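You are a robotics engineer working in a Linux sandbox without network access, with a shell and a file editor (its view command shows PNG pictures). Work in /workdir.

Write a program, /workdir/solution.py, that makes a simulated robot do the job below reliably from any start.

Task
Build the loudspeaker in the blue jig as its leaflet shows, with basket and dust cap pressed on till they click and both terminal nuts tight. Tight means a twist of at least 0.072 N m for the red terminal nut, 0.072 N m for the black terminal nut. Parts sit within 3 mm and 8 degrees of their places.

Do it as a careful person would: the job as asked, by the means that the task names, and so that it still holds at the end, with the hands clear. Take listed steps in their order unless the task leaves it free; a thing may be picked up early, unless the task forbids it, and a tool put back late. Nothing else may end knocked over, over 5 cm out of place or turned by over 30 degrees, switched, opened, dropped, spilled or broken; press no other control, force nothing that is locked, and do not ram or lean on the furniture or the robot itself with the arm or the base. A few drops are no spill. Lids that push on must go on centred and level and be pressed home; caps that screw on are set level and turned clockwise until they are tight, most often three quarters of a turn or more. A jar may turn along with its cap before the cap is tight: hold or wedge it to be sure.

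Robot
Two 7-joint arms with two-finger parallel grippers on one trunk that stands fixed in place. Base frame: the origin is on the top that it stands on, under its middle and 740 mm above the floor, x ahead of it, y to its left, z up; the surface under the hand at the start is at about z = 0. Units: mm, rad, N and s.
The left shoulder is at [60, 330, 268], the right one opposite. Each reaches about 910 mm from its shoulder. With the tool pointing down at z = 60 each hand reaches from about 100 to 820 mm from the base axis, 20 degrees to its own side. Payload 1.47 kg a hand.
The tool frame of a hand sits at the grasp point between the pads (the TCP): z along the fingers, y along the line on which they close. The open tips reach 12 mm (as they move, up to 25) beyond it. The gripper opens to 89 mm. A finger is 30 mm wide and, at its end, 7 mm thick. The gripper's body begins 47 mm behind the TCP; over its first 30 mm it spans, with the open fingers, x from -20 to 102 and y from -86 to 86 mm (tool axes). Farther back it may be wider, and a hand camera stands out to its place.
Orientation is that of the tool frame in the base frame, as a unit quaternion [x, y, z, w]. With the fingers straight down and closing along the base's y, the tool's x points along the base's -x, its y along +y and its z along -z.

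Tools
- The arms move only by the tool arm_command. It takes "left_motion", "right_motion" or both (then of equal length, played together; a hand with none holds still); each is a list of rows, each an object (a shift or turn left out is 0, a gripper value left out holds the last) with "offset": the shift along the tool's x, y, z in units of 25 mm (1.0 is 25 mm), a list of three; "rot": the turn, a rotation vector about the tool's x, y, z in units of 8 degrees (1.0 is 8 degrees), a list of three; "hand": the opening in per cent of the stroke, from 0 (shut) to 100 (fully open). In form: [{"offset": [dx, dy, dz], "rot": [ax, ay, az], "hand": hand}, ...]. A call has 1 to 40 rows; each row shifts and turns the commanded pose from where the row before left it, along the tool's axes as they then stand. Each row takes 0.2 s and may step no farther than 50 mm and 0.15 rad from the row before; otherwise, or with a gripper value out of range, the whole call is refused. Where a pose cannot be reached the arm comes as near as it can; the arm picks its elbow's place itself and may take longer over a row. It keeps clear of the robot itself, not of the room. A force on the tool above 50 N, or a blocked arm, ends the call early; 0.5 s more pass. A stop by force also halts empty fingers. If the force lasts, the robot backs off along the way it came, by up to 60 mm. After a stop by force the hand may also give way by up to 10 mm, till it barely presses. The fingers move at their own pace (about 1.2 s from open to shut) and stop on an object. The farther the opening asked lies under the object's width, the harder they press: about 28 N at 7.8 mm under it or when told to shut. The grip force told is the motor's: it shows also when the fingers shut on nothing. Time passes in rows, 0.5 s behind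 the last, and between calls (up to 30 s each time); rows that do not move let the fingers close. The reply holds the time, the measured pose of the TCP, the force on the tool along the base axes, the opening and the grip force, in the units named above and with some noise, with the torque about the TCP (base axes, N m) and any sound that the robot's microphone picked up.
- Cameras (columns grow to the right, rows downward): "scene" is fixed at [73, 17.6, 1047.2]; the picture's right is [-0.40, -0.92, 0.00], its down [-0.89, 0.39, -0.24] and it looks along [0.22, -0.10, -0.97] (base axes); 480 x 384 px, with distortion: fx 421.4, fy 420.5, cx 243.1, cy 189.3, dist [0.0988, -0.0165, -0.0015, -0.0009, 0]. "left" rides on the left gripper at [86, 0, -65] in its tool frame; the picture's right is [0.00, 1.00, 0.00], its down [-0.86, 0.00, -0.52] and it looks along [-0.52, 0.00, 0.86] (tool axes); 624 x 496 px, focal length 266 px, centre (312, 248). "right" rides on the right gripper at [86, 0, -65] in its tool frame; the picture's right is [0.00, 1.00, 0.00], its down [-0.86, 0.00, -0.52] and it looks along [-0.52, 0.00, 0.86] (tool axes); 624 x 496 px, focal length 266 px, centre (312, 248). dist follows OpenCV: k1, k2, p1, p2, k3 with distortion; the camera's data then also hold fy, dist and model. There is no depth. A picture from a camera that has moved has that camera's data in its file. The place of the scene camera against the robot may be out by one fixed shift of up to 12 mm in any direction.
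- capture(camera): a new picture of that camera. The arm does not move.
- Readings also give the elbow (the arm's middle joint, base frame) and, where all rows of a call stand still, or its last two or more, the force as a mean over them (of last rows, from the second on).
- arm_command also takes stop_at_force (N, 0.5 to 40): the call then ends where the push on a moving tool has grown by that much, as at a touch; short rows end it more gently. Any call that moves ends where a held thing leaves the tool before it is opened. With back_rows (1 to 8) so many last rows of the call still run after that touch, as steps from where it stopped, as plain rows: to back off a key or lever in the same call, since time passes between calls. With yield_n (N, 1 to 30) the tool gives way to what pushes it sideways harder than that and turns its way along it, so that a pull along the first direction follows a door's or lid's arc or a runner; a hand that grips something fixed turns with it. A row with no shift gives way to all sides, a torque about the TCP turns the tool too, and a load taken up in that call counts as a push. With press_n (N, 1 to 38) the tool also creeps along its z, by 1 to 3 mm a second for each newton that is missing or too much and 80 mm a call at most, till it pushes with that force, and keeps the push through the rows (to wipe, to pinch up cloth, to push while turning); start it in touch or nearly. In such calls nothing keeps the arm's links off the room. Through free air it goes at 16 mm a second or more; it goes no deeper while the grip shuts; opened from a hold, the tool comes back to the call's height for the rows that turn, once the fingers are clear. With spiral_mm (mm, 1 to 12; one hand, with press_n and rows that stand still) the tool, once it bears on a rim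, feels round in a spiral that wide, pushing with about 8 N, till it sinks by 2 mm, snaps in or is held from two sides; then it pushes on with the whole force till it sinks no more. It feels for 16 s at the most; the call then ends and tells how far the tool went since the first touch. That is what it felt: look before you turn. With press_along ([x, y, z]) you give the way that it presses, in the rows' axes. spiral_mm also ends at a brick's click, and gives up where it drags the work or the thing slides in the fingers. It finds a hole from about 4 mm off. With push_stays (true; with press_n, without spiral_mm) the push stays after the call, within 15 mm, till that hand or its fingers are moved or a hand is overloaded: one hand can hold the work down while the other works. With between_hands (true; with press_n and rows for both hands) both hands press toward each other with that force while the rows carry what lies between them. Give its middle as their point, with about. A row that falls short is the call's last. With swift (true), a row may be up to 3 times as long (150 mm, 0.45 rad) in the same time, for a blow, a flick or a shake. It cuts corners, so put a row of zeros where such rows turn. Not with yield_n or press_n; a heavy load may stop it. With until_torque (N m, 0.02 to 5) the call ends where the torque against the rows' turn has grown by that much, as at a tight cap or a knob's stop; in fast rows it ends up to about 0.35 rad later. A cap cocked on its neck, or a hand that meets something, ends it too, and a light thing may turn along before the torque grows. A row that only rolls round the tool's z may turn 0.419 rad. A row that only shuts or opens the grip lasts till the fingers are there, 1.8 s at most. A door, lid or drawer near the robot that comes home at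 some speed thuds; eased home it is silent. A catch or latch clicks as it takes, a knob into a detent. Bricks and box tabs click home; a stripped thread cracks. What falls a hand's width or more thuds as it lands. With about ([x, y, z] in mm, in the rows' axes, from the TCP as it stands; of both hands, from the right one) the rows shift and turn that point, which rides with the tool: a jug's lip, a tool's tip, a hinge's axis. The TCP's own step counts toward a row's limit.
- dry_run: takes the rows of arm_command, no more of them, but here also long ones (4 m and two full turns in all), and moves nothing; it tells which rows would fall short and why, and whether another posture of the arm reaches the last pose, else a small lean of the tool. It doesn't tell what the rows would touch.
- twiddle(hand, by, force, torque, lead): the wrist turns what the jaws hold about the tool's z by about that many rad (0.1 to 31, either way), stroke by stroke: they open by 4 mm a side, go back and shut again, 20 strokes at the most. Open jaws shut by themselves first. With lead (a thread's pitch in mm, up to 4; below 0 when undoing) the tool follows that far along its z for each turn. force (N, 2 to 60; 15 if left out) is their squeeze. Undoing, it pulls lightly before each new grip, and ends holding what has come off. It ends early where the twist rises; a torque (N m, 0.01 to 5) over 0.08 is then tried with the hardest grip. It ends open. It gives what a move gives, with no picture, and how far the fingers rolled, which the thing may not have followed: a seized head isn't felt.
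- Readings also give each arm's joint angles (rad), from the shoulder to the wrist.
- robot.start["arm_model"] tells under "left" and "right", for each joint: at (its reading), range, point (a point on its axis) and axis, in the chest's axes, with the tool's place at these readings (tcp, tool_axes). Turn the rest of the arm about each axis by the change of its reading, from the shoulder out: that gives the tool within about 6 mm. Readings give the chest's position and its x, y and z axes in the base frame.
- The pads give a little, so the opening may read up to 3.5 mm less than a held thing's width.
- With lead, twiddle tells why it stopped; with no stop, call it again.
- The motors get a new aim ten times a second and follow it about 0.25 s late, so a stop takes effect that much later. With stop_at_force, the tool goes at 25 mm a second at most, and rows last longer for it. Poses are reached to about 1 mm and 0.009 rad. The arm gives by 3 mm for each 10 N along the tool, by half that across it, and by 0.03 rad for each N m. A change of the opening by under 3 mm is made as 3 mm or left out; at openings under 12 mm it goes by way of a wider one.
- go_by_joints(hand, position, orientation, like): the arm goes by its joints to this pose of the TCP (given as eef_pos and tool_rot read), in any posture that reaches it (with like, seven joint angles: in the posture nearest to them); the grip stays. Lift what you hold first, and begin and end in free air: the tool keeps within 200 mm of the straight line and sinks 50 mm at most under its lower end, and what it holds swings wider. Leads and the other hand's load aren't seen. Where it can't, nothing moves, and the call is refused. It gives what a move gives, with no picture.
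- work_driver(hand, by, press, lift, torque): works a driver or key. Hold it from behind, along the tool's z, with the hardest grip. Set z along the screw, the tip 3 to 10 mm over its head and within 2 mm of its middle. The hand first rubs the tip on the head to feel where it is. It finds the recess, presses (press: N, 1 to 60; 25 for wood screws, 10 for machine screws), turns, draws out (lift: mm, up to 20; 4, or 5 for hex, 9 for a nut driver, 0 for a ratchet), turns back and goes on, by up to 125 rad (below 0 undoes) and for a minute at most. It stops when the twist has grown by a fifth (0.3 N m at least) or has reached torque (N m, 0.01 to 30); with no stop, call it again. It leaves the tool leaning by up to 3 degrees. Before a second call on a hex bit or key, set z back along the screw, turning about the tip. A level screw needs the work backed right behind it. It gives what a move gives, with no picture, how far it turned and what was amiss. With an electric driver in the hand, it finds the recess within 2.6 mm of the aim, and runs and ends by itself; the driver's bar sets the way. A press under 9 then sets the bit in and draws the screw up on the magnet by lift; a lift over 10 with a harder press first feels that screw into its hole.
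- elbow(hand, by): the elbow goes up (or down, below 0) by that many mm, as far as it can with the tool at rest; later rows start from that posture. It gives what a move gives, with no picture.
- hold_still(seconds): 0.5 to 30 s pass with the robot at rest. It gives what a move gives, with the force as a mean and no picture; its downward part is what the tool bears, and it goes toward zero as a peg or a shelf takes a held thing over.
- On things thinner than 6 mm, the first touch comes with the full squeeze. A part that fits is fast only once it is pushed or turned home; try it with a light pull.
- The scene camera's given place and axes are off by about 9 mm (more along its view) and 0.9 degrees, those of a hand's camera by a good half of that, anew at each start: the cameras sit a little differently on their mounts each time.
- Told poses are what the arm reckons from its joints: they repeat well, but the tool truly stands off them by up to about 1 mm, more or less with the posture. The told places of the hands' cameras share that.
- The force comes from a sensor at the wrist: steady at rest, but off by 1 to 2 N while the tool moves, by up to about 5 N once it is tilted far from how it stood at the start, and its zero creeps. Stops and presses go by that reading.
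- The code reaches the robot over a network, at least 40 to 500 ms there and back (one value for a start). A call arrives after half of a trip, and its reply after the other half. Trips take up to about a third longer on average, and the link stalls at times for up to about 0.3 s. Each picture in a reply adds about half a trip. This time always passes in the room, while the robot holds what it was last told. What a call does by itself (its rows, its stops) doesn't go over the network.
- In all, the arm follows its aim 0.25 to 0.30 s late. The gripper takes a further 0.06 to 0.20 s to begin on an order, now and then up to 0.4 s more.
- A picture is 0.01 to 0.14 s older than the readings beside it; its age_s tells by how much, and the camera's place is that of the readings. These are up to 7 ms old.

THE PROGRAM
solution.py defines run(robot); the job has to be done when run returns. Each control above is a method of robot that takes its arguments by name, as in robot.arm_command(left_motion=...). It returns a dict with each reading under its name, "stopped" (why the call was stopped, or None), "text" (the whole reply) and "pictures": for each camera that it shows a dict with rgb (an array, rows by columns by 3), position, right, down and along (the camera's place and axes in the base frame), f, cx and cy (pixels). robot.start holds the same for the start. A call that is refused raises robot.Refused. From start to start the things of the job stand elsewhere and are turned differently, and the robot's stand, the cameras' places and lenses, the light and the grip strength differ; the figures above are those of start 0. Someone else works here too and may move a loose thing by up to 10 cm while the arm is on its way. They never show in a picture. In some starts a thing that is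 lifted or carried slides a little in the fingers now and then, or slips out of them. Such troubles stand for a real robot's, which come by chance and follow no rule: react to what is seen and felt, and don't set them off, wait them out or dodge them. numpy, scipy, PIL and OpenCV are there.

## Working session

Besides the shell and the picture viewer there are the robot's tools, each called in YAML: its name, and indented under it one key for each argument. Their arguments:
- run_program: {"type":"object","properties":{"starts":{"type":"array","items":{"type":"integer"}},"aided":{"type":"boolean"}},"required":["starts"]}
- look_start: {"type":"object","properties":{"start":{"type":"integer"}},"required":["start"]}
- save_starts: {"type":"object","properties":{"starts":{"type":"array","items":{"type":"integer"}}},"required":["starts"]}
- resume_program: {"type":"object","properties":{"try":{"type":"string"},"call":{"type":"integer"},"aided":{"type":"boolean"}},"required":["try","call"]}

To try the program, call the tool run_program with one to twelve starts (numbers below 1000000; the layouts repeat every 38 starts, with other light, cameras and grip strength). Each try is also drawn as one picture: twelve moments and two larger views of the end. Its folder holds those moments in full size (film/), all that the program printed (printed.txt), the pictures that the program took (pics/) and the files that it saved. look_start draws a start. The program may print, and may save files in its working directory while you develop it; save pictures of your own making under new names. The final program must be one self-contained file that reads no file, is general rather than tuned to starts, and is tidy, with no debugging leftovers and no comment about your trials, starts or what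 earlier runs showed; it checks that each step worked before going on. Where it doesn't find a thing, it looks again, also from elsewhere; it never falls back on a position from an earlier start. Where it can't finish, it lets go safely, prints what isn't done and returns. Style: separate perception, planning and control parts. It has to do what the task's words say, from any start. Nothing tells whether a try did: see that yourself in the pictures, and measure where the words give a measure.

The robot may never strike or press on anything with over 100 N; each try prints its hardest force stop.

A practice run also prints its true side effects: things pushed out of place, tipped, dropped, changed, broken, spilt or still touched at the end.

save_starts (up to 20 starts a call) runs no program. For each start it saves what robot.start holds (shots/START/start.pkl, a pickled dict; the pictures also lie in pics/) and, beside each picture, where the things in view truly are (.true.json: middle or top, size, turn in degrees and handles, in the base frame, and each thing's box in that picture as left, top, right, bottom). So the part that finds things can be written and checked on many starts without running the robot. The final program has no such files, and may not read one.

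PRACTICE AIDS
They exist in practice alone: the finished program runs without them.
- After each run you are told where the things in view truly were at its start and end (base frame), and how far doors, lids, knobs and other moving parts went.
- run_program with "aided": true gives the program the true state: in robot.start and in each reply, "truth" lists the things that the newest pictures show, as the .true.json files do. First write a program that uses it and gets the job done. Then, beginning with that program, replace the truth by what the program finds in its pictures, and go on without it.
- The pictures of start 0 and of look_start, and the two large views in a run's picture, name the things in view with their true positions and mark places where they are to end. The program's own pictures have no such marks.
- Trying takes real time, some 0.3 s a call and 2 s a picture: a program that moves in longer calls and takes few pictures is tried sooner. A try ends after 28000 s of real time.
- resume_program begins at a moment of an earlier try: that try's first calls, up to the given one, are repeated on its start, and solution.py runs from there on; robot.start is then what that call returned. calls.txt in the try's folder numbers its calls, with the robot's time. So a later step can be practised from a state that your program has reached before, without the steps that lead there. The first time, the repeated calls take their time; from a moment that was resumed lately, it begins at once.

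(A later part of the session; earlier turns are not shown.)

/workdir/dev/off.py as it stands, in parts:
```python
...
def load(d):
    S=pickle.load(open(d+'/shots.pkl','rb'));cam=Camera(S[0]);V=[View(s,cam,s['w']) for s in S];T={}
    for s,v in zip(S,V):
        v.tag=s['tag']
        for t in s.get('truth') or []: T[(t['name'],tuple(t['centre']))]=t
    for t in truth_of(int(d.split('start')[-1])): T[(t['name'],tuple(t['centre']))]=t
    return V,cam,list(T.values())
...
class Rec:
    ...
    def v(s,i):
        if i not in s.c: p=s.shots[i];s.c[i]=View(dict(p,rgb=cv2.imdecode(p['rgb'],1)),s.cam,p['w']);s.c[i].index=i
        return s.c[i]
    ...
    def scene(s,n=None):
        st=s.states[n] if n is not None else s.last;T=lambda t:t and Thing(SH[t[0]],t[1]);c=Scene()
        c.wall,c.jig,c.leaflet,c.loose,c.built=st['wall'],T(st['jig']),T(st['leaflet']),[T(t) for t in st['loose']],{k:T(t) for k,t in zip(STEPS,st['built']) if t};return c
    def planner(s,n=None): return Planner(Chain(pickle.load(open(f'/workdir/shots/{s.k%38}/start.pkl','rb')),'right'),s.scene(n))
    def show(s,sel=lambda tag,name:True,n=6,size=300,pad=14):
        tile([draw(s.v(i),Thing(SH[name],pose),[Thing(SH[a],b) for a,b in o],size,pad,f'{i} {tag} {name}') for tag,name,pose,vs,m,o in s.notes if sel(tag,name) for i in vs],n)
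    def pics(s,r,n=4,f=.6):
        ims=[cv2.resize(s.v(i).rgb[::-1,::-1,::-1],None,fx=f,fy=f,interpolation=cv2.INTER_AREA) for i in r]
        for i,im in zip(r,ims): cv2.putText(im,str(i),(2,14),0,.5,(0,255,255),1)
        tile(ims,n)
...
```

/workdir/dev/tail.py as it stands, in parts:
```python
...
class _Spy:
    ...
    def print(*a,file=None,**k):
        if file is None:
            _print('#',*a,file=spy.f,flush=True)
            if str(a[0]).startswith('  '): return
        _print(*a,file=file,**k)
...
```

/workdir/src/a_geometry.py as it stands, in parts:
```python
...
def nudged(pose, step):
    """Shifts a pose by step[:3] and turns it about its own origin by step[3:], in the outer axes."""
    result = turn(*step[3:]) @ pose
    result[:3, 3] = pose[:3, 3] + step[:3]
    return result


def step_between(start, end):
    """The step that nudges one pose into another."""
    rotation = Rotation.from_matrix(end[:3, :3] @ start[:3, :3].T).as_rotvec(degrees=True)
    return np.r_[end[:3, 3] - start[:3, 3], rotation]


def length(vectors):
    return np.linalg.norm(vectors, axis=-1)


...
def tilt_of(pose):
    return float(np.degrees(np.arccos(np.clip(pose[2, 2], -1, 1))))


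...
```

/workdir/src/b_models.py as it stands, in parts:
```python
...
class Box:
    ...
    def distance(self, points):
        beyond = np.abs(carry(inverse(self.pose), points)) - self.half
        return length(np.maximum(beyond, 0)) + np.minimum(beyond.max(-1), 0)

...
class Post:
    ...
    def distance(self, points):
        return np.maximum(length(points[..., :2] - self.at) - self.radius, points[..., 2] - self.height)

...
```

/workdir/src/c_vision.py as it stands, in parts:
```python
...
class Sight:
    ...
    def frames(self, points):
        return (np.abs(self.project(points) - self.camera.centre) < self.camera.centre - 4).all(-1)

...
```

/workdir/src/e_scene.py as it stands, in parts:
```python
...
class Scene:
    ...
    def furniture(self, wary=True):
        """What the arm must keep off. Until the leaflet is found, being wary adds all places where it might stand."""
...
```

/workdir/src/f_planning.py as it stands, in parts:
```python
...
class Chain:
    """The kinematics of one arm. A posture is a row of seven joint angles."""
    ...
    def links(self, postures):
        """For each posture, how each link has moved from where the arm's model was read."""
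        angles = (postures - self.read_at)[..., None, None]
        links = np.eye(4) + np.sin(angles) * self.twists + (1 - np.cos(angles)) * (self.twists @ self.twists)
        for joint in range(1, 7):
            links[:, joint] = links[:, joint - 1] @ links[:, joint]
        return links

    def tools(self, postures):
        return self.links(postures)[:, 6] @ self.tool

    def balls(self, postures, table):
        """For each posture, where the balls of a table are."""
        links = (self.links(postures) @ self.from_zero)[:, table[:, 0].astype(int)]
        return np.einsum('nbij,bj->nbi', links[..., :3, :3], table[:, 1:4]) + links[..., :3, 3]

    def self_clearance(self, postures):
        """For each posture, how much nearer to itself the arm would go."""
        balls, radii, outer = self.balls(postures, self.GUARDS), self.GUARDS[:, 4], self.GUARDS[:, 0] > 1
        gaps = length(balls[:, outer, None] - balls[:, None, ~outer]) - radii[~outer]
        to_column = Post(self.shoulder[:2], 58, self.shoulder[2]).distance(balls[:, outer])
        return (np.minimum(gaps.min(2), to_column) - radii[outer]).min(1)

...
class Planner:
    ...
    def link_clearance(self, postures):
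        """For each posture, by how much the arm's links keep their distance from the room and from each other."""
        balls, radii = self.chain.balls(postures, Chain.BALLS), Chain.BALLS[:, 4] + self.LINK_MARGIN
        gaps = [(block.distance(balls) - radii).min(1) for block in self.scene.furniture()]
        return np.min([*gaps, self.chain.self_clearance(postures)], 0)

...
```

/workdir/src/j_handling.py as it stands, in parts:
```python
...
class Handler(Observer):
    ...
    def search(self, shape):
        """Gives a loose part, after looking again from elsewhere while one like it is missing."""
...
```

resume_program:
  try: "028_start77"
  call: 616
  aided: true

```text
start 77: the program ran to its end; ended at 1090 s after 44 calls; force stops 0; side effects: none; picture: runs/030_start77/film.png
truly, at the start (base frame, mm): pole plate middle [215.0, 104.0, 11.0], turned -177.0 degrees; copper ring middle [332.0, 225.0, 3.0], turned 61.0 degrees; ring magnet middle [405.0, 224.0, 6.0], turned -64.0 degrees; top plate middle [210.0, 223.0, 6.0], turned -156.0 degrees; red terminal collar middle [284.0, -221.0, 4.0], turned -158.0 degrees; black terminal collar middle [457.0, -88.0, 4.0], turned 125.0 degrees; yellow spider middle [220.0, -15.0, 4.0], turned -95.0 degrees; speaker cone middle [341.0, -330.0, 24.0], turned -141.0 degrees; gasket segment middle [211.0, -306.0, 5.0], turned -83.0 degrees; gasket segment middle [318.0, -422.0, 5.0], turned -93.0 degrees; gasket segment middle [263.0, -295.0, 5.0], turned 86.0 degrees; gasket segment middle [393.0, -281.0, 5.0], turned 22.0 degrees; speaker basket middle [393.0, 40.0, 29.0], turned -65.0 degrees; red terminal nut middle [118.0, -158.0, 6.0], turned -35.0 degrees; black terminal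 nut middle [268.0, -462.0, 6.0], turned 167.0 degrees; dust cap middle [384.0, -215.0, 7.0], turned -46.0 degrees
truly, at the end (base frame, mm): pole plate middle [386.0, -135.0, 17.0], turned 76.0 degrees; copper ring middle [386.0, -135.0, 17.0], turned 105.0 degrees; ring magnet middle [386.0, -135.0, 17.0], turned -85.0 degrees; top plate middle [386.0, -135.0, 26.0], turned 69.0 degrees; red terminal collar middle [308.0, -116.0, 71.0], turned -156.0 degrees; black terminal collar middle [309.0, -152.0, 71.0], turned 31.0 degrees; yellow spider middle [386.0, -135.0, 44.0], turned -139.0 degrees; speaker cone middle [386.0, -135.0, 47.0], turned -106.0 degrees; gasket segment middle [211.0, -306.0, 5.0], turned -83.0 degrees; gasket segment middle [318.0, -422.0, 5.0], turned -93.0 degrees; gasket segment middle [263.0, -295.0, 5.0], turned 86.0 degrees; gasket segment middle [393.0, -281.0, 5.0], turned 22.0 degrees; speaker basket middle [373.0, -135.0, 57.0], turned -90.0 degrees; red terminal nut middle [308.0, -117.0, 81.0], turned -55.0 degrees; black terminal nut middle [308.0, -153.0, 81.0], turned -49.0 degrees; dust cap middle [386.0, -135.0, 66.0], turned -2.0 degrees
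[('speaker cone', [385.0, -136.0, 47.0], 0, [23.0, 71.0]), ('dust cap', [385.0, -136.0, 68.0], 0, [61.0, 75.0])]
103.5 0.6  | 102.2 0.4  | 102.3 0.4  | 101.2 0.7  | 101.4 0.7  | 101.4 0.7  | 100.1 0.1  | 100.3 0.3  | 100.2 0.2  | 99.2 0.2  | 99.3 0.1  | 99.0 2.1  | 99.0 2.5  | 99.0 3.3  | 98.9 5.3  | 98.9 4.8  | 98.9 4.8  | 98.8 6.7  | 98.8 6.7  | 98.8 6.8  | 98.8 9.0  | 98.8 8.9  | 97.8 9.6 snap | [('speaker cone', [386.0, -136.0, 47.0], 0, [23.0, 71.0]), ('dust cap', [386.0, -136.0, 66.0], 0, [59.0, 74.0])]
97.8 9.4  | 97.8 9.5  | 97.8 11.6  | 97.8 11.4  | 97.8 13.6  | 97.8 13.7  | 97.8 13.7  | 97.8 16.0  | 97.8 15.9  | 97.8 16.0  | 97.8 17.7  | 97.8 17.4  | 97.8 19.9  | 97.8 19.7  | 97.8 19.9  | 97.8 22.2  | [('speaker cone', [386.0, -135.0, 47.0], 0, [23.0, 71.0]), ('dust cap', [387.0, -135.0, 66.0], 0, [59.0, 74.0])]
[('speaker cone', [386.0, -135.0, 47.0], 0, [23.0, 71.0]), ('dust cap', [386.0, -135.0, 66.0], 0, [59.0, 74.0])]
cpu 1
```

```bash
cd /workdir; ./pr 028_start42 150 | awk '/--- black collar/{f=1} f' | head -24; ./lg 028_start42 262 292 250 | grep -v '^#'
```

```text
--- black collar 436.0 227
locate black collar [0 -0.7 -0.4] [544 -451.8 -0.6] 0.97
down black collar lean 16 15 14.8 False [-0.2 0.4 -0.1 0.1 0.1 0]
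grip [0.4 0 -0.1] 1.0
Trouble: stopped (right hand): the held thing left the tool.
found black collar [542 -326 6.] 59 0.68
--- black collar 517.8 271
locate black collar [0.1 0.2 0.8 5.9 3.8 -1.2] [542.2 -326.3 7.2] 0.59
Trouble: there is no way to take the black collar.
--- black collar 551.9 281
Trouble: there is no way to take the black collar.
--- black collar 565.2 282
Trouble: there is no way to take the black collar.
--- black collar 578.7 283
Trouble: there is no way to take the black collar.
--- black collar 592.3 284
Trouble: there is no way to take the black collar.
--- black collar 605.5 285
Trouble: there is no way to take the black collar.
Trouble: stopped in row 2 (right hand): the arm was blocked (forearm on something outside).
Trouble: stopped in row 2 (right hand): the arm was blocked (forearm on something outside).
Trouble: stopped in row 2 (right hand): the arm was blocked (forearm on something outside).
Trouble: stopped in row 2 (right hand): the arm was blocked (forearm on something outside).
Trouble: stopped in row 2 (right hand): the arm was blocked (forearm on something outside).
263 gj {'position': [510.9,-340.29,135.56],} -> 504.4 [510.5,-339.9,135.6] [0.0,0.1,0.1] [0.0,0.01,0.0] 88.8 0.0 []
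266 gj {'position': [493.87,-357.99,135.67],} -> 511.4 [494.2,-357.7,135.4] [-0.3,-0.1,0.1] [0.01,-0.03,0.01] 88.8 0.1 []
269 gj {'position': [493.37,-336.25,135.41],} -> 516.7 [493.7,-336.3,135.7] [0.2,0.0,0.2] [0.02,0.03,-0.01] 88.8 0.0 []
272 ac {(1,{'hand': 31.496})} -> 527.7 [493.5,-336.2,135.3] [0.1,0.0,-0.1] [0.0,0.02,0.0] 28.0 0.0 []
273 gj {'position': [547.8,-330.79,133.75],} -> 529.6 [548.3,-330.9,134.0] [0.0,0.1,0.3] [-0.01,0.0,0.0] 28.0 0.1 []
276 gj {'position': [517.97,-394.54,76.24],} -> 533.5 [517.4,-394.9,76.3] [-0.2,0.1,0.0] [0.0,-0.02,0.0] 28.0 0.1 []
277 gj {'position': [446.56,-335.21,133.49],} -> 535.5 [446.9,-334.8,133.9] [-0.2,-0.2,0.2] [0.04,0.01,0.04] 28.0 0.0 []
278 gj {'position': [446.56,-335.21,98.49],} -> 536.8 [446.9,-335.3,98.6] [-0.4,0.0,0.2] [0.01,-0.01,0.0] 28.0 0.0 []
281 ac {(2,{[0.387,0.0,-0.317],})} -> 551.9 [446.4,-335.6,123.8] [-0.2,-0.1,0.2] [0.02,0.0,0.01] 28.0 0.2 []
282 ac {(2,{[0.387,0.0,-0.317],})} -> 565.2 [446.3,-335.2,147.8] [-0.2,-0.2,0.3] [0.04,0.01,0.02] 28.0 0.1 []
283 ac {(2,{[0.387,0.0,-0.317],})} -> 578.7 [446.6,-335.1,174.0] [-0.1,0.1,-0.1] [0.02,-0.02,0.0] 28.0 0.2 []
284 ac {(2,{[0.387,0.0,-0.317],})} -> 592.3 [446.7,-335.1,198.9] [-0.2,0.0,0.2] [0.02,-0.01,0.01] 28.0 0.0 []
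285 ac {(2,{[0.387,0.0,-0.317],})} -> 605.5 [447.0,-335.0,223.5] [-0.1,0.1,0.1] [0.0,-0.01,0.0] 28.0 0.1 []
286 ac {(2,{[0.387,0.0,-0.317],})} -> 620.1 [446.6,-322.9,238.0] [-0.3,-0.5,-0.2] [0.07,-0.05,0.07] 28.0 0.2 ['the right forearm leant on something,up to 37 N','hardest press of base,trunk or arm so far: 37 N','stops so far: 1','stopped in row 2: the
287 ac {(2,{[0.386,0.001,-0.317],})} -> 622.6 [446.2,-311.5,247.9] [0.1,-0.2,0.4] [0.04,0.05,0.03] 28.0 0.0 ['the right forearm leant on something,up to 59 N','hardest press of base,trunk or arm so far: 59 N','stops so far: 2','stopped in row 2: the 
288 ac {(2,{[0.386,0.001,-0.318],})} -> 624.7 [445.5,-299.4,257.3] [0.0,0.2,0.2] [0.0,0.02,-0.04] 28.0 0.1 ['the right forearm leant on something,up to 39 N','hardest press of base,trunk or arm so far: 59 N','stops so far: 3','stopped in row 2: the a
289 ac {(2,{[0.386,0.002,-0.318],})} -> 627.1 [445.4,-288.9,266.5] [0.1,-0.3,0.1] [0.06,0.01,0.05] 28.0 0.0 ['the right forearm leant on something,up to 61 N','hardest press of base,trunk or arm so far: 60 N','stops so far: 4','stopped in row 2: the 
290 ac {(2,{[0.385,0.003,-0.319],})} -> 629.3 [445.2,-277.4,276.6] [0.0,0.2,0.3] [0.0,0.05,-0.01] 28.0 0.1 ['the right forearm leant on something,up to 36 N','hardest press of base,trunk or arm so far: 60 N','stops so far: 5','stopped in row 2: the a
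291 ac {(2,{[0.385,0.003,-0.319],})} -> 631.4 [444.9,-265.4,285.6] [0.2,-0.1,0.3] [0.03,0.03,0.01] 28.0 0.2 ['the right forearm leant on something,up to 25 N','hardest press of base,trunk or arm so far: 60 N','stops so far: 6','stopped in row 2: the 
292 ac {(2,{[0.385,0.003,-0.319],})} -> 632.8 [445.3,-266.7,295.6] [0.4,-0.4,0.1] [0.07,0.05,0.05] 28.0 0.1 ['the right forearm leant on something,up to 51 N','hardest press of base,trunk or arm so far: 60 N','stops so far: 7','stopped in row 2: the 
```

View /workdir/runs/028_start42/film.png

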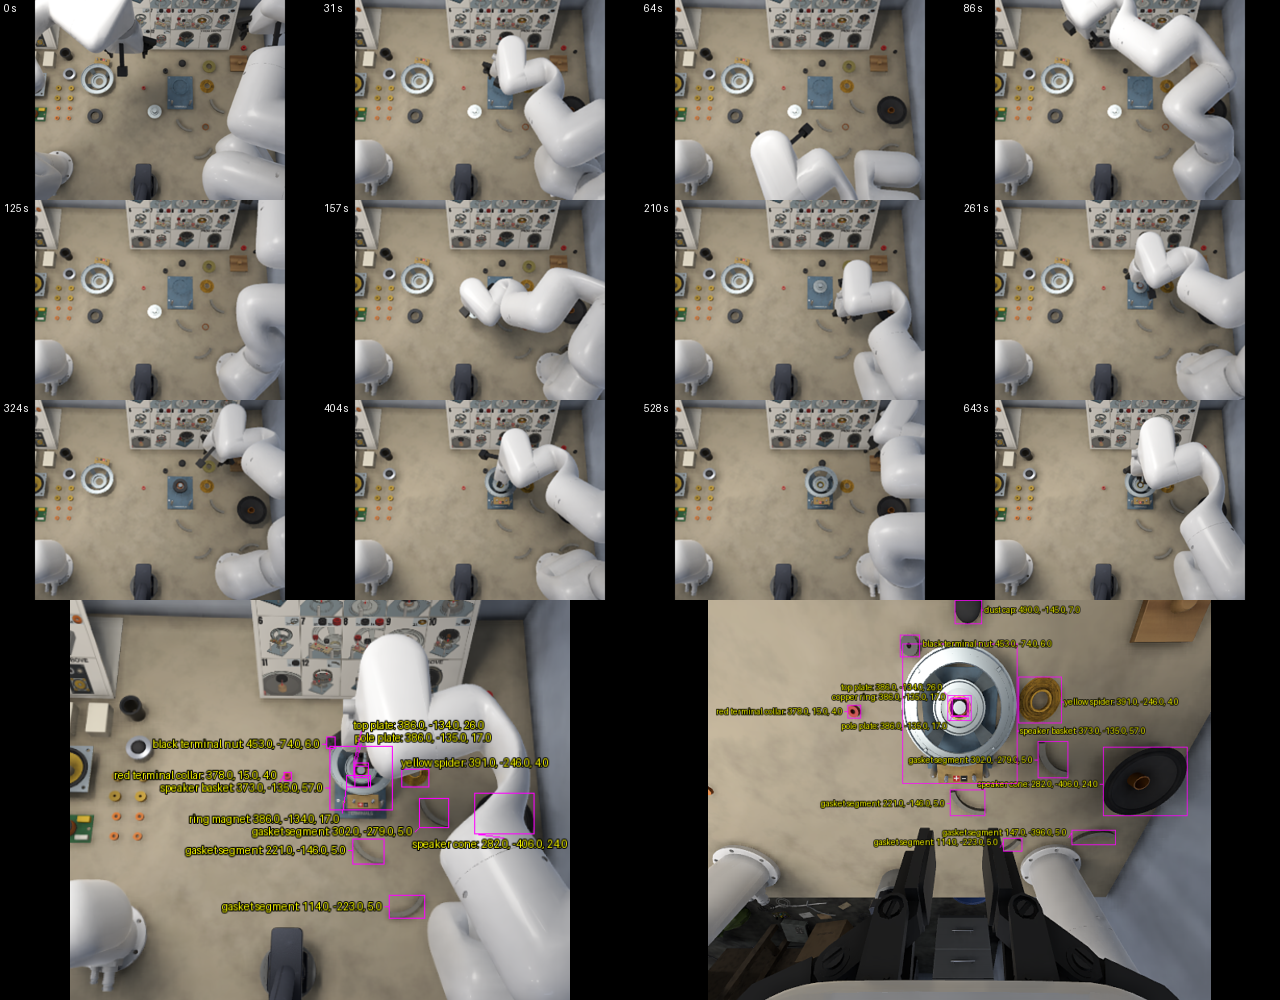

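```bash
cd /workdir; n=$(grep -B12 -m1 "fell short" runs/028_start81/log.txt | grep -v '^#' | head -1 | cut -d' ' -f1); ./lg 028_start81 $n $((n+26)) 260; echo; grep -A1 -B1 -h "forearm" runs/028_start81/log.txt | grep -o '^[0-9]* \|\[[-0-9., ]*\] \[' | awk 'length>40||length<6' | tr '\n' ' '
```

```text
659 ac {(1,{'hand': 26.434})} -> 1132.1 [315.4,-133.4,168.2] [-0.5,0.2,0.2] [-0.03,-0.07,-0.02] 23.4 0.1 []
660 gj {'position': [247.48,-405.3,126.49],} -> 1134.2 [247.0,-405.7,126.3] [-0.6,0.2,0.4] [0.01,-0.09,-0.02] 23.4 0.1 []
663 gj {'position': [228.32,-340.25,106.79],} -> 1138.1 [228.5,-339.9,106.9] [0.1,0.5,0.1] [-0.01,-0.05,-0.02] 23.4 0.0 []
664 gj {'position': [207.25,-302.2,99.7],} -> 1140.8 [207.8,-301.8,100.5] [-0.3,-0.2,0.7] [0.13,-0.07,-0.06] 23.4 0.1 []
#   locate gasket segment [ 209.1 -431.3    0.3] 0.84
667 ac {(4,{[-0.007,0.002,1.088],'rot': [0.002,-0.0,-0.001]}),'stop_at_force': 5.0} -> 1145.1 [204.4,-351.5,58.1] [-0.6,0.4,0.9] [0.1,-0.11,-0.03] 23.4 0.0 ["right hand out of reach,approached as far as the arm can: row 3 (row 3: the arm would meet the robot's
668 ac {(2,{[-0.01,0.003,0.884],'rot': [0.001,0.006,-0.008]}),'stop_at_force': 5.0} -> 1146.0 [204.6,-351.1,58.2] [-0.4,0.2,0.6] [0.08,-0.09,-0.04] 23.4 0.0 ["right hand out of reach,approached as far as the arm can: row 1 (row 1: the arm would meet the robot'
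# Trouble: the hand fell short.
669 ac {(4,{[0.448,-0.001,-0.377],})} -> 1148.3 [204.1,-352.2,107.2] [-0.3,0.0,0.5] [0.08,-0.09,-0.04] 23.4 0.1 ['the right forearm leant on something,up to 47 N','hardest press of base,trunk or arm so far: 41 N','stops so far: 1','stopped in row 4: the arm wa
# Trouble: stopped in row 4: the arm was blocked (forearm on something outside).
670 ac {(2,{[0.383,-0.001,-0.321],})} -> 1150.2 [203.9,-352.1,118.1] [-0.3,0.0,0.6] [0.11,-0.08,-0.05] 23.4 0.0 ['the right forearm leant on something,up to 47 N','hardest press of base,trunk or arm so far: 47 N','stops so far: 2','stopped in row 2: the arm wa
# Trouble: stopped in row 2: the arm was blocked (forearm on something outside).
671 ac {(2,{[0.384,-0.001,-0.32],})} -> 1152.2 [203.4,-352.5,138.1] [-0.4,0.2,0.7] [0.1,-0.09,-0.05] 23.4 0.1 ['the right forearm leant on something,up to 50 N','hardest press of base,trunk or arm so far: 48 N','stops so far: 3','stopped in row 2: the arm was 
# Trouble: stopped in row 2: the arm was blocked (forearm on something outside).
672 ac {(2,{[0.388,0.003,-0.315],})} -> 1154.3 [202.6,-353.3,161.7] [-0.3,0.0,0.5] [0.08,-0.08,-0.05] 23.4 0.1 ['the right forearm leant on something,up to 51 N','hardest press of base,trunk or arm so far: 51 N','stops so far: 4','stopped in row 2: the arm was
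# Trouble: stopped in row 2: the arm was blocked (forearm on something outside).
673 ac {(2,{[0.391,0.007,-0.311],})} -> 1155.4 [202.3,-353.7,186.9] [-0.1,0.2,0.5] [0.07,-0.06,-0.08] 23.4 0.2 ['hardest press of base,trunk or arm so far: 51 N','stops so far: 4']
674 ac {(1,{'hand': 100.0})} -> 1157.2 [202.4,-353.6,186.8] [-0.2,0.1,0.6] [0.08,-0.07,-0.07] 88.5 0.1 ['hardest press of base,trunk or arm so far: 51 N','stops so far: 4']
675 gj {'position': [304.41,-359.21,190.76],} -> 1160.2 [304.2,-359.0,191.4] [-0.4,-0.2,-0.1] [0.02,-0.04,-0.03] 88.5 0.1 ['hardest press of base,trunk or arm so far: 51 N','stops so far: 4']
678 gj {'position': [228.45,-359.49,190.72],} -> 1164.5 [228.8,-359.3,191.0] [-0.2,0.3,0.2] [-0.04,-0.03,-0.02] 88.5 0.0 ['hardest press of base,trunk or arm so far: 51 N','stops so far: 4']
#   found gasket segment [ 209. -432.    0.] 0 0.72
#   --- gasket segment 1165.3 680
681 ac {(1,{'hand': 26.434})} -> 1168.1 [228.9,-359.2,190.9] [-0.3,0.2,0.1] [-0.03,-0.04,-0.02] 23.4 0.0 ['hardest press of base,trunk or arm so far: 51 N','stops so far: 4']
682 gj {'position': [290.45,-292.15,134.88],} -> 1171.2 [290.9,-291.9,135.4] [0.0,0.0,0.3] [-0.01,0.01,-0.02] 23.4 0.0 ['hardest press of base,trunk or arm so far: 51 N','stops so far: 4']
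685 gj {'position': [284.1,-301.37,113.61],} -> 1175.1 [284.0,-301.5,113.8] [-0.7,-0.2,0.2] [0.03,-0.1,-0.03] 23.4 0.1 ['hardest press of base,trunk or arm so far: 51 N','stops so far: 4']

669  [0.698, -0.487, 0.103, 3.004, -0.51, 1.361, 2.705] [ 670  [0.607, -0.546, 0.223, 3.004, -0.456, 1.386, 2.632] [ 671  [0.534, -0.63, 0.326, 2.988, -0.401, 1.449, 2.534] [ 672  [0.452, -0.73, 0.429, 2.962, -0.349, 1.52, 2.416] [ 673  [0.459, -0.801, 0.41, 2.925, -0.354, 1.607, 2.354] [ 
```

```bash
cd /workdir; ./pr 028_start79 150 | awk '/--- gasket/{n++} n>=3' | head -40; grep -B1 "^# Trouble: stopped" runs/028_start79/log.txt | grep -v '^#' | cut -c1-330;  grep -B3 "^# Trouble: the hand fell" runs/028_start80/log.txt | cut -c1-420
```

```text
--- gasket segment 1641.8 861
Trouble: there is no way to take the gasket segment.
--- gasket segment 1673.4 862
Trouble: there is no way to take the gasket segment.
--- gasket segment 1704.7 863
Trouble: there is no way to take the gasket segment.
--- gasket segment 1735.9 864
Trouble: there is no way to take the gasket segment.
--- gasket segment 1767.1 865
Trouble: there is no way to take the gasket segment.
--- gasket segment 1798.3 866
Trouble: there is no way to take the gasket segment.
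--- gasket segment 1829.5 867
Trouble: there is no way to take the gasket segment.
--- gasket segment 1860.7 868
Trouble: there is no way to take the gasket segment.
--- gasket segment 1892.0 869
Trouble: there is no way to take the gasket segment.
--- gasket segment 1923.2 870
Trouble: there is no way to take the gasket segment.
--- gasket segment 1954.4 871
Trouble: there is no way to take the gasket segment.
--- gasket segment 1985.7 872
Trouble: there is no way to take the gasket segment.
Giving up: too many tries failed.
Not done: gasket segment, gasket segment
566 arm_command {'right_motion': (4, {'offset': [-0.009, 0.01, 0.936], 'rot': [0.001, 0.001, 0.001]}), 'stop_at_force': 5.0} -> 1121.8 [217.3, -487.2, 45.9] [-0.5, 0.0, 1.1] [0.01, -0.08, -0.01] 35.2 0.1 [0.089, 0.384, -0.716, 2.388, 0.058, 1.323, 2.847] ["right joints allow a turn about the tool's z of: [1.222, -6.109]", "stopp
--
600 arm_command {'right_motion': (4, {'offset': [0.002, 0.006, 0.93], 'rot': [0.015, 0.014, 0.018]}), 'stop_at_force': 5.0} -> 1181.3 [193.4, -487.6, 45.5] [0.2, 0.8, -0.9] [-0.01, -0.07, -0.04] 34.7 0.1 [-1.599, -0.051, 0.023, 2.894, 0.859, 1.058, -2.84] ["right joints allow a turn about the tool's z of: [5.76, -0.175]", "stopp
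--
633 arm_command {'right_motion': (4, {'offset': [-0.006, -0.013, 0.927], 'rot': [0.014, 0.006, 0.017]}), 'stop_at_force': 5.0} -> 1241.6 [211.7, -468.0, 45.9] [-0.6, -0.5, -0.8] [-0.01, -0.02, 0.04] 35.2 0.0 [0.112, -0.134, -0.091, 2.988, -0.991, 1.028, 2.855] ["right joints allow a turn about the tool's z of: [0.175, -5.934]", 
--
671 arm_command {'right_motion': (3, {'offset': [-0.015, -0.002, 1.19], 'rot': [0.001, 0.008, 0.002]}), 'stop_at_force': 5.0} -> 1310.3 [213.6, -478.2, 46.0] [-0.7, -0.5, 0.3] [0.07, -0.01, -0.02] 35.2 0.6 [-0.213, 0.108, -0.019, 2.672, -0.585, 1.164, 2.889] ["right joints allow a turn about the tool's z of: [0.175, -5.934]", "s
#   locate gasket segment [-0.  -0.8 -0.   0.   0.  -0.3] [ 151.8 -394.2   -0. ] 0.93
723 arm_command {'right_motion': (4, {'offset': [-0.01, 0.012, 1.092], 'rot': [0.006, -0.0, 0.008]}), 'stop_at_force': 5.0} -> 1466.8 [176.5, -387.4, 67.9] [-0.5, 1.3, 0.3] [-0.15, -0.03, 0.14] 88.9 0.0 [-0.059, -0.307, -0.033, 2.913, -0.246, 1.18, -0.185] ["right hand out of reach, approached as far as the arm can: row 3 (row 3: the arm would meet the robot's body; short by 27.0 mm and 0.0 rad)", "right joints allow
724 arm_command {'right_motion': (2, {'offset': [-0.014, 0.003, 1.124], 'rot': [0.015, -0.003, 0.008]}), 'stop_at_force': 5.0} -> 1468.0 [176.7, -387.4, 68.0] [-0.4, 1.4, 0.3] [-0.17, -0.01, 0.15] 88.9 0.0 [-0.059, -0.309, -0.033, 2.911, -0.246, 1.18, -0.185] ["right hand out of reach, approached as far as the arm can: row 1 (row 1: the arm would meet the robot's body; short by 28.0 mm and 0.0 rad)", "right joints al
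# Trouble: the hand fell short.
--
#   locate gasket segment [-0.2 -0.2 -0.5  0.   0.  -0.3] [ 151.6 -394.4   -0.5] 0.9
741 arm_command {'right_motion': (4, {'offset': [-0.007, 0.0, 1.094], 'rot': [-0.007, 0.0, 0.009]}), 'stop_at_force': 5.0} -> 1500.7 [175.3, -387.6, 67.9] [-0.3, 1.3, 0.2] [-0.16, 0.0, 0.14] 88.9 0.1 [-0.063, -0.307, -0.037, 2.913, -0.244, 1.182, 2.953] ["right hand out of reach, approached as far as the arm can: row 3 (row 3: the arm would meet the robot's body; short by 27.0 mm and 0.0 rad)", "right joints allow a 
742 arm_command {'right_motion': (2, {'offset': [-0.019, -0.008, 1.118], 'rot': [0.002, -0.001, 0.016]}), 'stop_at_force': 5.0} -> 1501.8 [175.5, -387.5, 67.9] [-0.2, 1.0, 0.1] [-0.13, 0.01, 0.11] 88.9 0.2 [-0.063, -0.309, -0.037, 2.913, -0.244, 1.182, 2.953] ["right hand out of reach, approached as far as the arm can: row 1 (row 1: the arm would meet the robot's body; short by 28.0 mm and 0.0 rad)", "right joints al
# Trouble: the hand fell short.
--
#   locate gasket segment [ 0.3  0.2 -0.1  0.   0.  -0. ] [ 151.9 -393.9   -0.1] 0.88
759 arm_command {'right_motion': (4, {'offset': [-0.003, 0.005, 1.052], 'rot': [0.0, 0.0, 0.0]}), 'stop_at_force': 5.0} -> 1540.9 [148.0, -395.5, 32.1] [-0.3, 1.3, 0.4] [-0.13, -0.02, 0.15] 0.0 21.5 [0.096, -0.084, -0.052, 2.951, -0.4, 1.072, -1.71] ["right hand out of reach, approached as far as the arm can: row 4 (row 4: the arm would meet the robot's body; short by 8.0 mm and 0.0 rad)", "right joints allow a turn 
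760 arm_command {'right_motion': (1, {'offset': [-0.005, -0.01, 0.314], 'rot': [-0.014, -0.001, 0.006]}), 'stop_at_force': 5.0} -> 1542.1 [148.1, -395.4, 32.2] [-0.2, 1.2, 0.4] [-0.12, -0.01, 0.14] 0.0 21.7 [0.096, -0.084, -0.052, 2.951, -0.4, 1.072, -1.71] ["right hand out of reach, approached as far as the arm can: row 1 (row 1: the arm would meet the robot's body; short by 8.0 mm and 0.0 rad)", "right joints allow
# Trouble: the hand fell short.
```

```bash
cd /workdir; cat > dev/null.py <<'E'
exec(open('/workdir/dev/off.py').read())
ch=Chain(pickle.load(open('/workdir/shots/0/start.pkl','rb')),'right')
def jac(q):
    L=ch.links(q[None])[0];T=L[6]@ch.tool;ax=np.einsum('jab,jb->ja',L[:,:3,:3],ch.axes);p=np.einsum('jab,jb->ja',L[:,:3,:3],ch.points)+L[:,:3,3]
    return np.c_[np.cross(ax,T[:3,3]-p)/300,ax].T,T
def follow(q,G,n=12):
    T0=ch.tools(q[None])[0];s=step_between(T0,G)
    for k in list(range(1,n+1))+[n]:
        J,T=jac(q);e=step_between(T,nudged(T0,s*k/n));q=q+np.linalg.pinv(J)@np.r_[e[:3]/300,np.radians(e[3:])]
    return q
D=[]
for f in glob.glob('/workdir/runs/028_*/log.txt'):
    q0=None
    for l in open(f):
        m=re.match(r'(\d+) (\w+) (.*) -> .*? (\[[-0-9., e]*\]) \[["\']',l)
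        if not m: continue
        q=np.array(eval(m[4]))
        if m[2]=='arm_command' and q0 is not None:
            d=length((ch.tools(q[None])-ch.tools(q0[None]))[0,:3,3]);rows=int(re.search(r'\((\d+),',m[3])[1])
            if d>20 or rows>25:
                p=follow(q0,ch.tools(q[None])[0]);nv=np.linalg.svd(jac(q)[0])[2][-1];nv*=np.sign(nv[2])
                b=ch.balls(np.array([p,q]),Chain.BALLS);D.append((f[-12:-8],int(m[1]),d,rows,(q-p)@nv,length(b[0]-b[1]).max(),q0,q))
        q0=q
e=np.array([d[5] for d in D]);print(len(D),np.percentile(e,[50,90,99,100]))
for d in sorted(D,key=lambda d:-d[5])[:14]: print(d[:2],np.array(d[2:6]),d[6],d[7])
for d in D:
    if d[0].endswith('42') and 280<d[1]<287: print(d[:2],np.array(d[2:6]),d[6],d[7])
for q in ([-0.059, -0.307, -0.033, 2.913, -0.246, 1.18, -0.185],[0.096, -0.084, -0.052, 2.951, -0.4, 1.072, -1.71]): print(ch.self_clearance(np.array([q])))
E
python dev/null.py; grep -h "^667 " runs/028_start81/log.txt | cut -c1-330;  grep -h "^664 " runs/028_start81/log.txt | cut -c1-330
```

```text
2586 [  2.1  109.66 296.28 587.68]
('rt79', 67) [465.55   3.     2.27 587.68] [ 2.49 -1.49 -0.35  2.6  -0.38  2.   -2.15] [-0.46 -0.05 -0.04  2.78  0.    0.41 -2.07]
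('rt79', 60) [282.94   1.    -0.6  587.06] [-0.82 -1.26 -0.01  2.96 -0.01  1.43 -0.04] [ 2.49 -1.49 -0.35  2.6  -0.38  2.   -2.15]
('rt79', 702) [ 95.47   1.     2.89 568.85] [-0.78 -0.92 -0.01  2.98 -0.01  1.07 -1.31] [-1.87 -0.29 -0.06  2.84  0.61  1.31  0.45]
('rt79', 650) [193.68   1.     1.29 503.27] [-1.2  -0.74  0.    2.77  0.    1.12  1.68] [ 0.52 -1.54 -0.35  2.6  -0.4   2.05 -2.04]
('rt51', 41) [282.26   1.    -2.31 487.14] [-0.28 -1.4   0.54  2.51  0.58  1.94 -2.31] [ 1.47 -0.15  0.04  2.31  0.01  0.98  1.24]
('rt78', 51) [538.81   1.    19.5  466.8 ] [ 0.6   0.95  0.13  0.39 -0.11  1.8  -0.65] [ 0.37 -1.21  0.57  2.48  0.55  1.77 -2.68]
('rt51', 89) [ 94.85   1.    -1.75 375.41] [ 0.09 -1.48  0.76  2.76  0.78  1.75 -2.26] [ 0.49 -0.52  0.53  2.77  0.33  1.14 -0.05]
('rt78', 5) [389.26   1.    -0.59 370.31] [-1.02 -0.5   0.39  2.24  0.19  1.38  2.43] [ 0.61 -0.43  0.01  2.57  0.01  1.   -0.69]
('rt79', 715) [389.07   1.    -2.81 365.01] [-1.88 -0.4  -0.07  2.83  0.57  1.41  0.52] [ 1.15  0.52 -0.52  1.91  0.04  1.84  2.88]
('rt80', 673) [ 69.93   1.    -1.65 352.73] [ 0.13 -0.9   0.7   2.88  0.52  1.45 -0.2 ] [ 0.82 -0.53  0.58  2.78  0.19  1.26  2.8 ]
('rt79', 5) [405.14   1.    -0.82 346.74] [-1.18 -0.64 -0.05  2.42 -0.03  1.36  1.92] [ 0.03 -0.35  0.01  2.5   0.01  0.99 -0.23]
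('rt81', 179) [124.99   1.    -2.29 340.09] [ 0.06 -1.22  0.86  2.71  0.79  1.52  0.12] [ 1.19 -0.21  0.03  2.68  0.01  0.68  1.73]
('rt81', 5) [368.27   1.     0.23 338.48] [-0.99 -0.68  0.65  2.08  0.39  1.63  2.71] [ 0.37 -0.48  0.57  2.54  0.3   1.03 -1.62]
('rt80', 721) [ 33.37   1.    -0.96 335.49] [-0.64 -0.86  0.36  2.95  0.13  1.35  2.65] [-0.03 -0.33 -0.01  2.77 -0.19  1.34 -0.2 ]
('rt42', 281) [24.92  2.    0.    0.04] [-0.12  0.19 -0.04  3.05 -0.23 -0.98 -0.02] [-0.13  0.01 -0.05  3.08 -0.28 -0.83  0.02]
('rt42', 282) [23.71  2.    0.    0.05] [-0.13  0.01 -0.05  3.08 -0.28 -0.83  0.02] [-0.14 -0.16 -0.07  3.09 -0.36 -0.68  0.08]
('rt42', 283) [26.16  2.    0.    0.2 ] [-0.14 -0.16 -0.07  3.09 -0.36 -0.68  0.08] [-0.13 -0.33 -0.13  3.09 -0.48 -0.52  0.17]
('rt42', 284) [24.95  2.    0.    0.16] [-0.13 -0.33 -0.13  3.09 -0.48 -0.52  0.17] [-0.05 -0.47 -0.24  3.07 -0.59 -0.35  0.25]
('rt42', 285) [24.5   2.   -0.    0.03] [-0.05 -0.47 -0.24  3.07 -0.59 -0.35  0.25] [ 0.06 -0.61 -0.35  3.04 -0.64 -0.18  0.28]
[22.8]
[9.9]
667 arm_command {'right_motion': (4, {'offset': [-0.007, 0.002, 1.088], 'rot': [0.002, -0.0, -0.001]}), 'stop_at_force': 5.0} -> 1145.1 [204.4, -351.5, 58.1] [-0.6, 0.4, 0.9] [0.1, -0.11, -0.03] 23.4 0.0 [0.749, -0.23, -0.005, 3.007, -0.623, 1.154, 2.869] ["right hand out of reach, approached as far as the arm can: row 3 (row 3:
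664 go_by_joints {'hand': 'right', 'position': [207.25, -302.2, 99.7], 'like': [0.91, -0.27, 0.0, 2.86, -0.46, 1.35, 2.83]} -> 1140.8 [207.8, -301.8, 100.5] [-0.3, -0.2, 0.7] [0.13, -0.07, -0.06] 23.4 0.1 [0.859, -0.272, 0.056, 2.861, -0.449, 1.353, 2.817] []
```

```bash
cd /workdir; sed -i 's/ \\\[\["\\'"'"'\]'"'"',l)/ \\[[]"\\'"'"']'"'"',l)/' dev/null.py; grep -n "re.match" dev/null.py; python dev/null.py | head -12
```

```text
15:        m=re.match(r'(\d+) (\w+) (.*) -> .*? (\[[-0-9., e]*\]) \[[]"\']',l)
1814 [  1.34   4.13 263.93 266.99]
('rt79', 368) [  0.63  30.    -0.23 266.99] [ 0.08 -0.64 -0.04  2.96 -0.03  0.82 -2.81] [-0.78 -0.93  0.92  2.9   0.8   1.09  1.27]
('rt77', 473) [  0.39  30.    -0.11 266.87] [ 0.13 -0.44  0.53  2.79  0.32  0.76 -1.71] [-0.61 -1.06  1.22  2.7   1.04  1.25  2.41]
('rt79', 375) [  0.48  30.    -0.21 266.87] [ 0.08 -0.64 -0.04  2.96 -0.03  0.82 -2.81] [-0.78 -0.93  0.92  2.9   0.81  1.09  1.26]
('rt79', 477) [  0.91  30.    -0.22 266.7 ] [-0.06 -0.64 -0.04  2.96 -0.03  0.82 -2.16] [-0.92 -0.93  0.92  2.91  0.8   1.08  1.92]
('rt79', 382) [  0.72  30.    -0.21 265.74] [ 0.09 -0.64 -0.04  2.96 -0.03  0.82 -2.81] [-0.78 -0.92  0.92  2.9   0.8   1.09  1.27]
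('rt79', 491) [  0.41  30.    -0.22 265.03] [-0.05 -0.63 -0.05  2.96 -0.04  0.81 -2.16] [-0.92 -0.92  0.91  2.9   0.8   1.08  1.91]
('rt81', 478) [  0.61  30.    -0.15 264.96] [ 0.11 -0.43  0.55  2.78  0.32  0.76 -1.71] [-0.62 -1.05  1.22  2.69  1.04  1.25  2.42]
('rt79', 484) [  0.6   30.    -0.22 264.86] [-0.06 -0.63 -0.04  2.96 -0.03  0.81 -2.16] [-0.92 -0.92  0.92  2.9   0.8   1.08  1.92]
('rt79', 389) [  0.93  30.    -0.22 264.82] [ 0.08 -0.64 -0.04  2.96 -0.03  0.81 -2.81] [-0.78 -0.92  0.92  2.9   0.8   1.09  1.27]
('rt77', 459) [  0.95  30.    -0.15 264.71] [ 0.11 -0.44  0.55  2.78  0.33  0.77 -1.72] [-0.61 -1.06  1.22  2.7   1.04  1.25  2.42]
('rt79', 470) [  1.59  30.    -0.25 264.54] [-0.07 -0.63 -0.03  2.96 -0.02  0.82 -2.17] [-0.92 -0.93  0.91  2.9   0.8   1.09  1.92]
```

```bash
cd /workdir; cat >> dev/null.py <<'E'
print('=====')
def sw(q): return np.degrees(np.arcsin(-(ch.links(q[None])[0][3,:3,:3]@ch.axes[3])[2]))
S=[d for d in D if d[3]<26];ds=np.array([sw(d[7])-sw(d[6]) for d in S]);print(np.percentile(np.abs(ds),[50,90,99,100]),np.percentile([d[5] for d in S],[50,90,99,100]))
for i in np.argsort(-np.abs(ds))[:6]: d=S[i];print(d[:2],np.array(d[2:6]),ds[i].round(1),d[6],d[7])
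R={}
for d in [d for d in D if d[3]>=26][::14]:
    pl=R.setdefault(d[0],Rec('028_sta'+d[0]).planner());print(d[:2],round(sw(d[6])),round(sw(d[7])),pl.link_clearance(np.array(d[6:8])),[(b.distance(ch.balls(d[7][None],Chain.BALLS))-Chain.BALLS[:,4]).min().round() for b in pl.scene.furniture()[:1]])
E
python dev/null.py | sed -n '/=====/,$p'
```

```text
=====
[ 0.9  14.36 15.78 36.85] [  1.12   3.1    8.01 213.84]
('rt39', 259) [ 86.57   3.    -1.03 213.84] -36.8 [-0.3  -1.17  1.18  2.75  1.06  1.33  2.68] [-0.26 -0.38  1.34  2.86  0.81  0.52  2.93]
('rt77', 257) [ 83.48   3.    -0.77 142.79] -25.7 [-0.2  -1.11  1.18  2.75  0.9   1.24 -1.88] [-0.24 -0.53  1.39  2.85  0.74  0.62 -1.66]
('rt39', 697) [82.34  6.   -0.03  3.16] 21.8 [-1.13  0.13  1.07  2.62 -0.53  0.71 -0.4 ] [-0.98 -0.32  0.98  2.59  0.05  0.92 -0.89]
('rt39', 695) [82.14  3.   -0.01  0.85] -21.2 [-0.97 -0.3   0.96  2.59  0.05  0.92 -0.89] [-1.12  0.14  1.07  2.62 -0.53  0.72 -0.39]
('rt39', 295) [88.77  6.    0.07  9.51] 19.9 [-0.4  -0.06  1.66  2.68  0.07  0.74  3.02] [ 0.19 -0.48  1.03  2.59  0.4   1.14  2.72]
('rt39', 878) [88.67  6.    0.04  3.88] 16.6 [-0.78  0.01  0.92  2.74 -0.02  0.4   0.41] [-0.64 -0.4   0.81  2.67  0.4   0.8   0.09]
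('rt79', 361) -1 34 [59.06 20.37] [np.float64(310.0)]
('rt79', 498) -2 39 [57.37 17.98] [np.float64(288.0)]
('rt77', 473) 12 55 [53.57 42.12] [np.float64(109.0)]
('rt51', 567) 13 48 [55.37 42.64] [np.float64(107.0)]
('rt81', 393) 13 56 [65.82 48.14] [np.float64(109.0)]
('rt80', 341) 13 55 [66.78 50.18] [np.float64(109.0)]
('rt80', 480) 12 13 [55.87 57.94] [np.float64(68.0)]
('rt39', 478) 12 54 [53.95 43.23] [np.float64(107.0)]
('rt78', 420) 0 38 [68.7  22.37] [np.float64(208.0)]
```

```bash
cd /workdir; ./pr 028_start79 150 | awk '/--- cone/{f=1} /--- dust/{f=0} f' | head -40; cat > /tmp/b.py <<'E'
exec(open('/workdir/dev/off.py').read())
r=Rec('028_start79');r.show(lambda t,n:t=='locate' and n=='cone',4,280)
for t in r.scene().loose: print(t.shape,t.place,tilt_of(t.pose))
print(r.scene().wall)
E
python /tmp/b.py
```

```text
--- cone 1095.1 557
locate cone [-0.2 0 -0.9 0 0.1 0] [204 -482.2 47.4] 1.0
Trouble: stopped in row 4 (right hand): the force on the tool changed by as much as was asked.
found cone [203 -482 48.] 180 1.0
--- cone 1162.9 591
locate cone [0 -0.2 0.8 0.9 0 0] [203.5 -482.2 48.5] 0.88
Trouble: stopped in row 4 (right hand): the force on the tool changed by as much as was asked.
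found cone [205 -481 48.] 180 1.0
--- cone 1220.8 624
locate cone [0.5 0.2 0.2 -0.5 -0.6 0] [205.6 -481 48.3] 0.98
Trouble: stopped in row 4 (right hand): the force on the tool changed by as much as was asked.
found cone [205 -483 48.] 180 1.0
--- cone 1288.3 662
locate cone [0.4 -0.2 -0.5 -0.1 0.1 0] [205.3 -483.4 47.5] 0.99
Trouble: stopped in row 3 (right hand): the force on the tool changed by as much as was asked.
found cone [204 -484 48.] 180 1.0
--- cone 1349.6 695
locate cone [0.1 0.4 0.2 0 0.5 0] [204.6 -483.2 48.1] 0.95
down cone lean 50 22 22.1 False [-0.7 -0.1 4.1 -0.1 -0.5 0]
grip [-1.9 -0.4 2.3] 0.9
load 22.1 [1 0 -0.6 -0.1 -0.5 0.1] 0.5
aside [300 -166 44.] 68 [-0.1 0.3 -1.2 -0.1 0 0.1]
found cone [284 -186 7.] 45 0.99
locate cone [-0.8 0.5 0.2 -0.1 0 0] [283 -185.9 7.3] 0.98
down cone lean 34 22 22.1 False [0 -0.3 -0.1 0.1 -0.1 0.1]
grip [-0.5 -0.1 0.2] 0.9
load 22.1 [-0.9 -0.3 0.2 0.1 -0.4 -0.1] 0.6
aside [284 -185 65.] 0 [0.3 0 -0.3 0.2 0 -0.1]
locate cone [0.2 -0.1 -0.5 -0.5 -0.1 0] [282.2 -184.6 -0.5] 0.99
down cone lean 0 22 22.1 True [-0.2 0.1 0 0 0.1 0.2]
grip [0.2 -0.4 0] 0.95
load 22.1 [0.2 -0.4 0] 0.4
seat [0 0.8 -0.1 0.1 0 -0.1] [0 0.4 1.1] True
basket [0.5 -0.9 28.1 -0.3 -0.4 -0.3] 0.83
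built cone [0.2 1 0.7] 0.97 True
cone stand [ 488.82 -579.98    0.  ] 0.0
gasket segment [ 2.4  47.41  0.  ] 0.0
gasket segment [ 210.45 -613.13    0.  ] 0.0
-694.5
```

View /workdir/v/a.jpg

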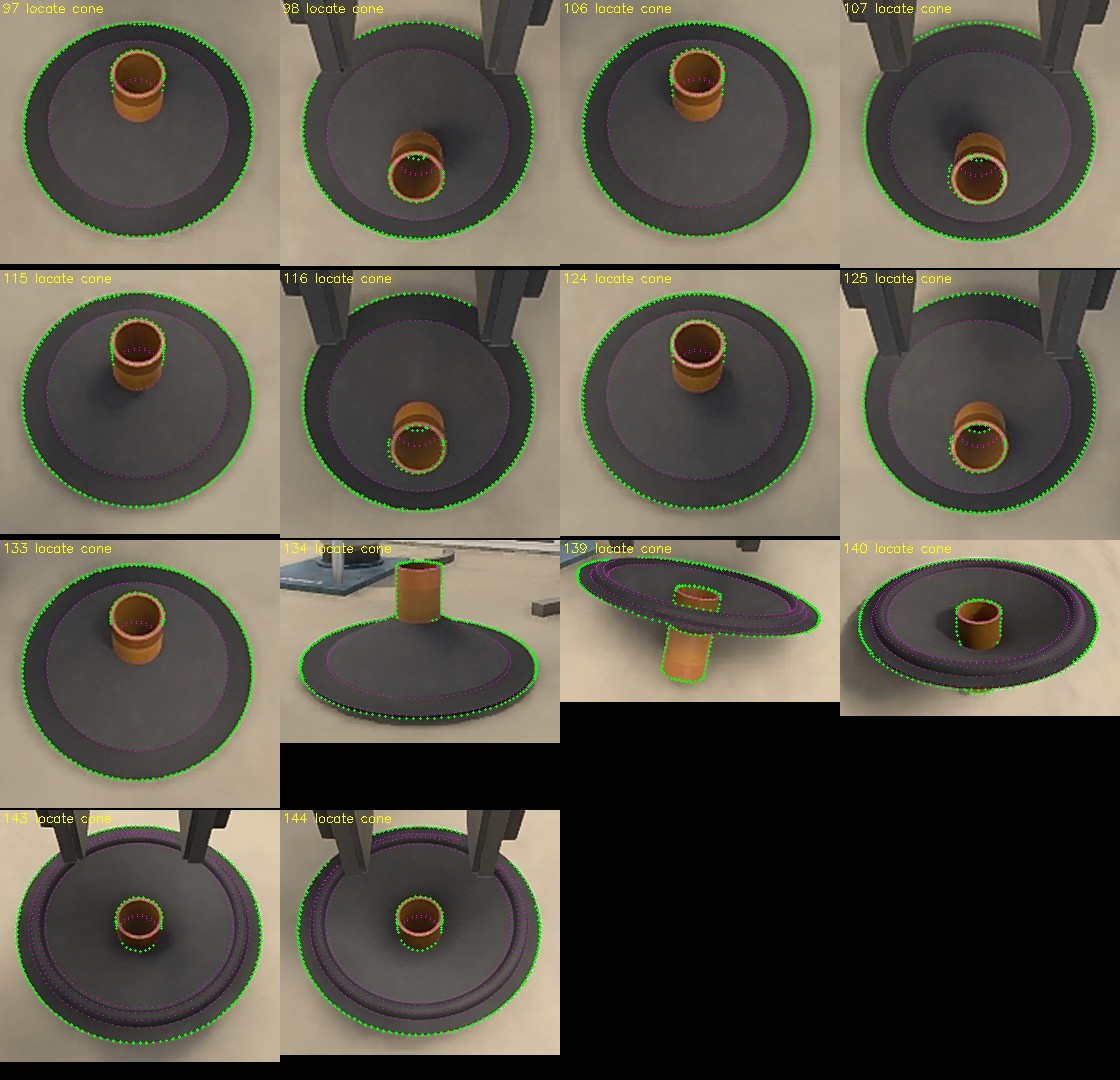

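```bash
cd /workdir; ./pr 028_start79 150 | grep -n -e "found" -e forget -e prepared| head -24; cat > /tmp/b.py <<'E'
exec(open('/workdir/dev/off.py').read())
r=Rec('028_start79');P=np.array([[166,-551,30.],[204,-482,30]])
I=[i for i in range(0,30) if r.v(i).frames(P).all()];print(I,[r.shots[i]['call'] for i in I]);r.pics(I[:8],4,.5)
E
python /tmp/b.py; ./lg 028_start79 0 12 120
```

```text
2:found cone [165 -552 1.] 0 0.97
3:found basket [353 -8 0.] 0 0.81
4:found red nut [171 -424 0.] 0 0.99
5:found black nut [331 -418 0.] 0 0.98
6:found ring magnet [401 -174 -1.] 0 0.98
7:found pole plate [261 -226 0] 0 0.98
8:found dust cap [499 -273 0.] 0 0.97
9:found copper ring [120 -216 0] 0 0.95
10:found top plate [197 -318 0.] 0 0.94
11:found black collar [513 -459 0.] 0 0.94
12:found spider [435 -476 0] 0 0.93
13:found gasket segment [457 -415 0] 0 0.91
14:found red collar [402 -577 1.] 0 0.86
15:found gasket segment [325 -558 1.] 0 0.85
16:found cone stand [489 -580 0.] 0 0.66
17:found gasket segment [2 47 0] 0 0.57
18:prepared [gasket segment] -0.4 [-0.8 -1.1 -0.8] [2.7 -1.8 -7 0.1 -0.3 0]
94:forget cone [165 -552 1.]
95:found cone [204 -482 48.] 180 0.99
96:found red nut [277 -481 0.] 0 0.98
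97:found gasket segment [210 -613 0.] 0 0.88
150:found cone [203 -482 48.] 180 1.0
154:found cone [205 -481 48.] 180 1.0
158:found cone [205 -483 48.] 180 1.0
[0, 1, 2, 5, 6, 8, 9, 10, 12, 14, 15, 17, 20, 21, 24] [1, 6, 9, 18, 21, 29, 32, 35, 41, 51, 54, 74, 85, 92, 102]
1 gj {'hand': 'left','position': [470.0,480.0,400.0],} -> 3.5 [153.0,-608.3,291.1] [-0.1,0.0,0.1] [0.0,-0.01,0.0] 88.8 0
2 ac {(1,{'hand': 100.0})} -> 4.6 [152.9,-608.3,291.1] [0.2,-0.1,0.0] [0.01,0.02,0.0] 88.8 0.0 []
3 gj {'position': [331.06,-515.17,242.89],} -> 7.8 [331.2,-514.9,242.5] [-0.2,0.0,-0.2] [0.01,-0.05,-0.01] 88.8 0.1 []
4 gj {'position': [412.86,-314.33,190.0],} -> 10.0 [412.7,-314.2,189.3] [-0.1,0.4,-0.1] [-0.04,-0.03,0.0] 88.8 0.1 []
7 gj {'position': [330.11,-234.96,190.78],} -> 13.4 [329.6,-235.3,190.5] [-0.1,0.1,0.0] [0.01,-0.03,0.0] 88.8 0.2 []
10 gj {'position': [354.08,-341.26,115.75],} -> 22.5 [353.9,-341.5,115.5] [-0.1,0.0,0.1] [0.01,-0.03,-0.01] 88.8 0.1 []
```

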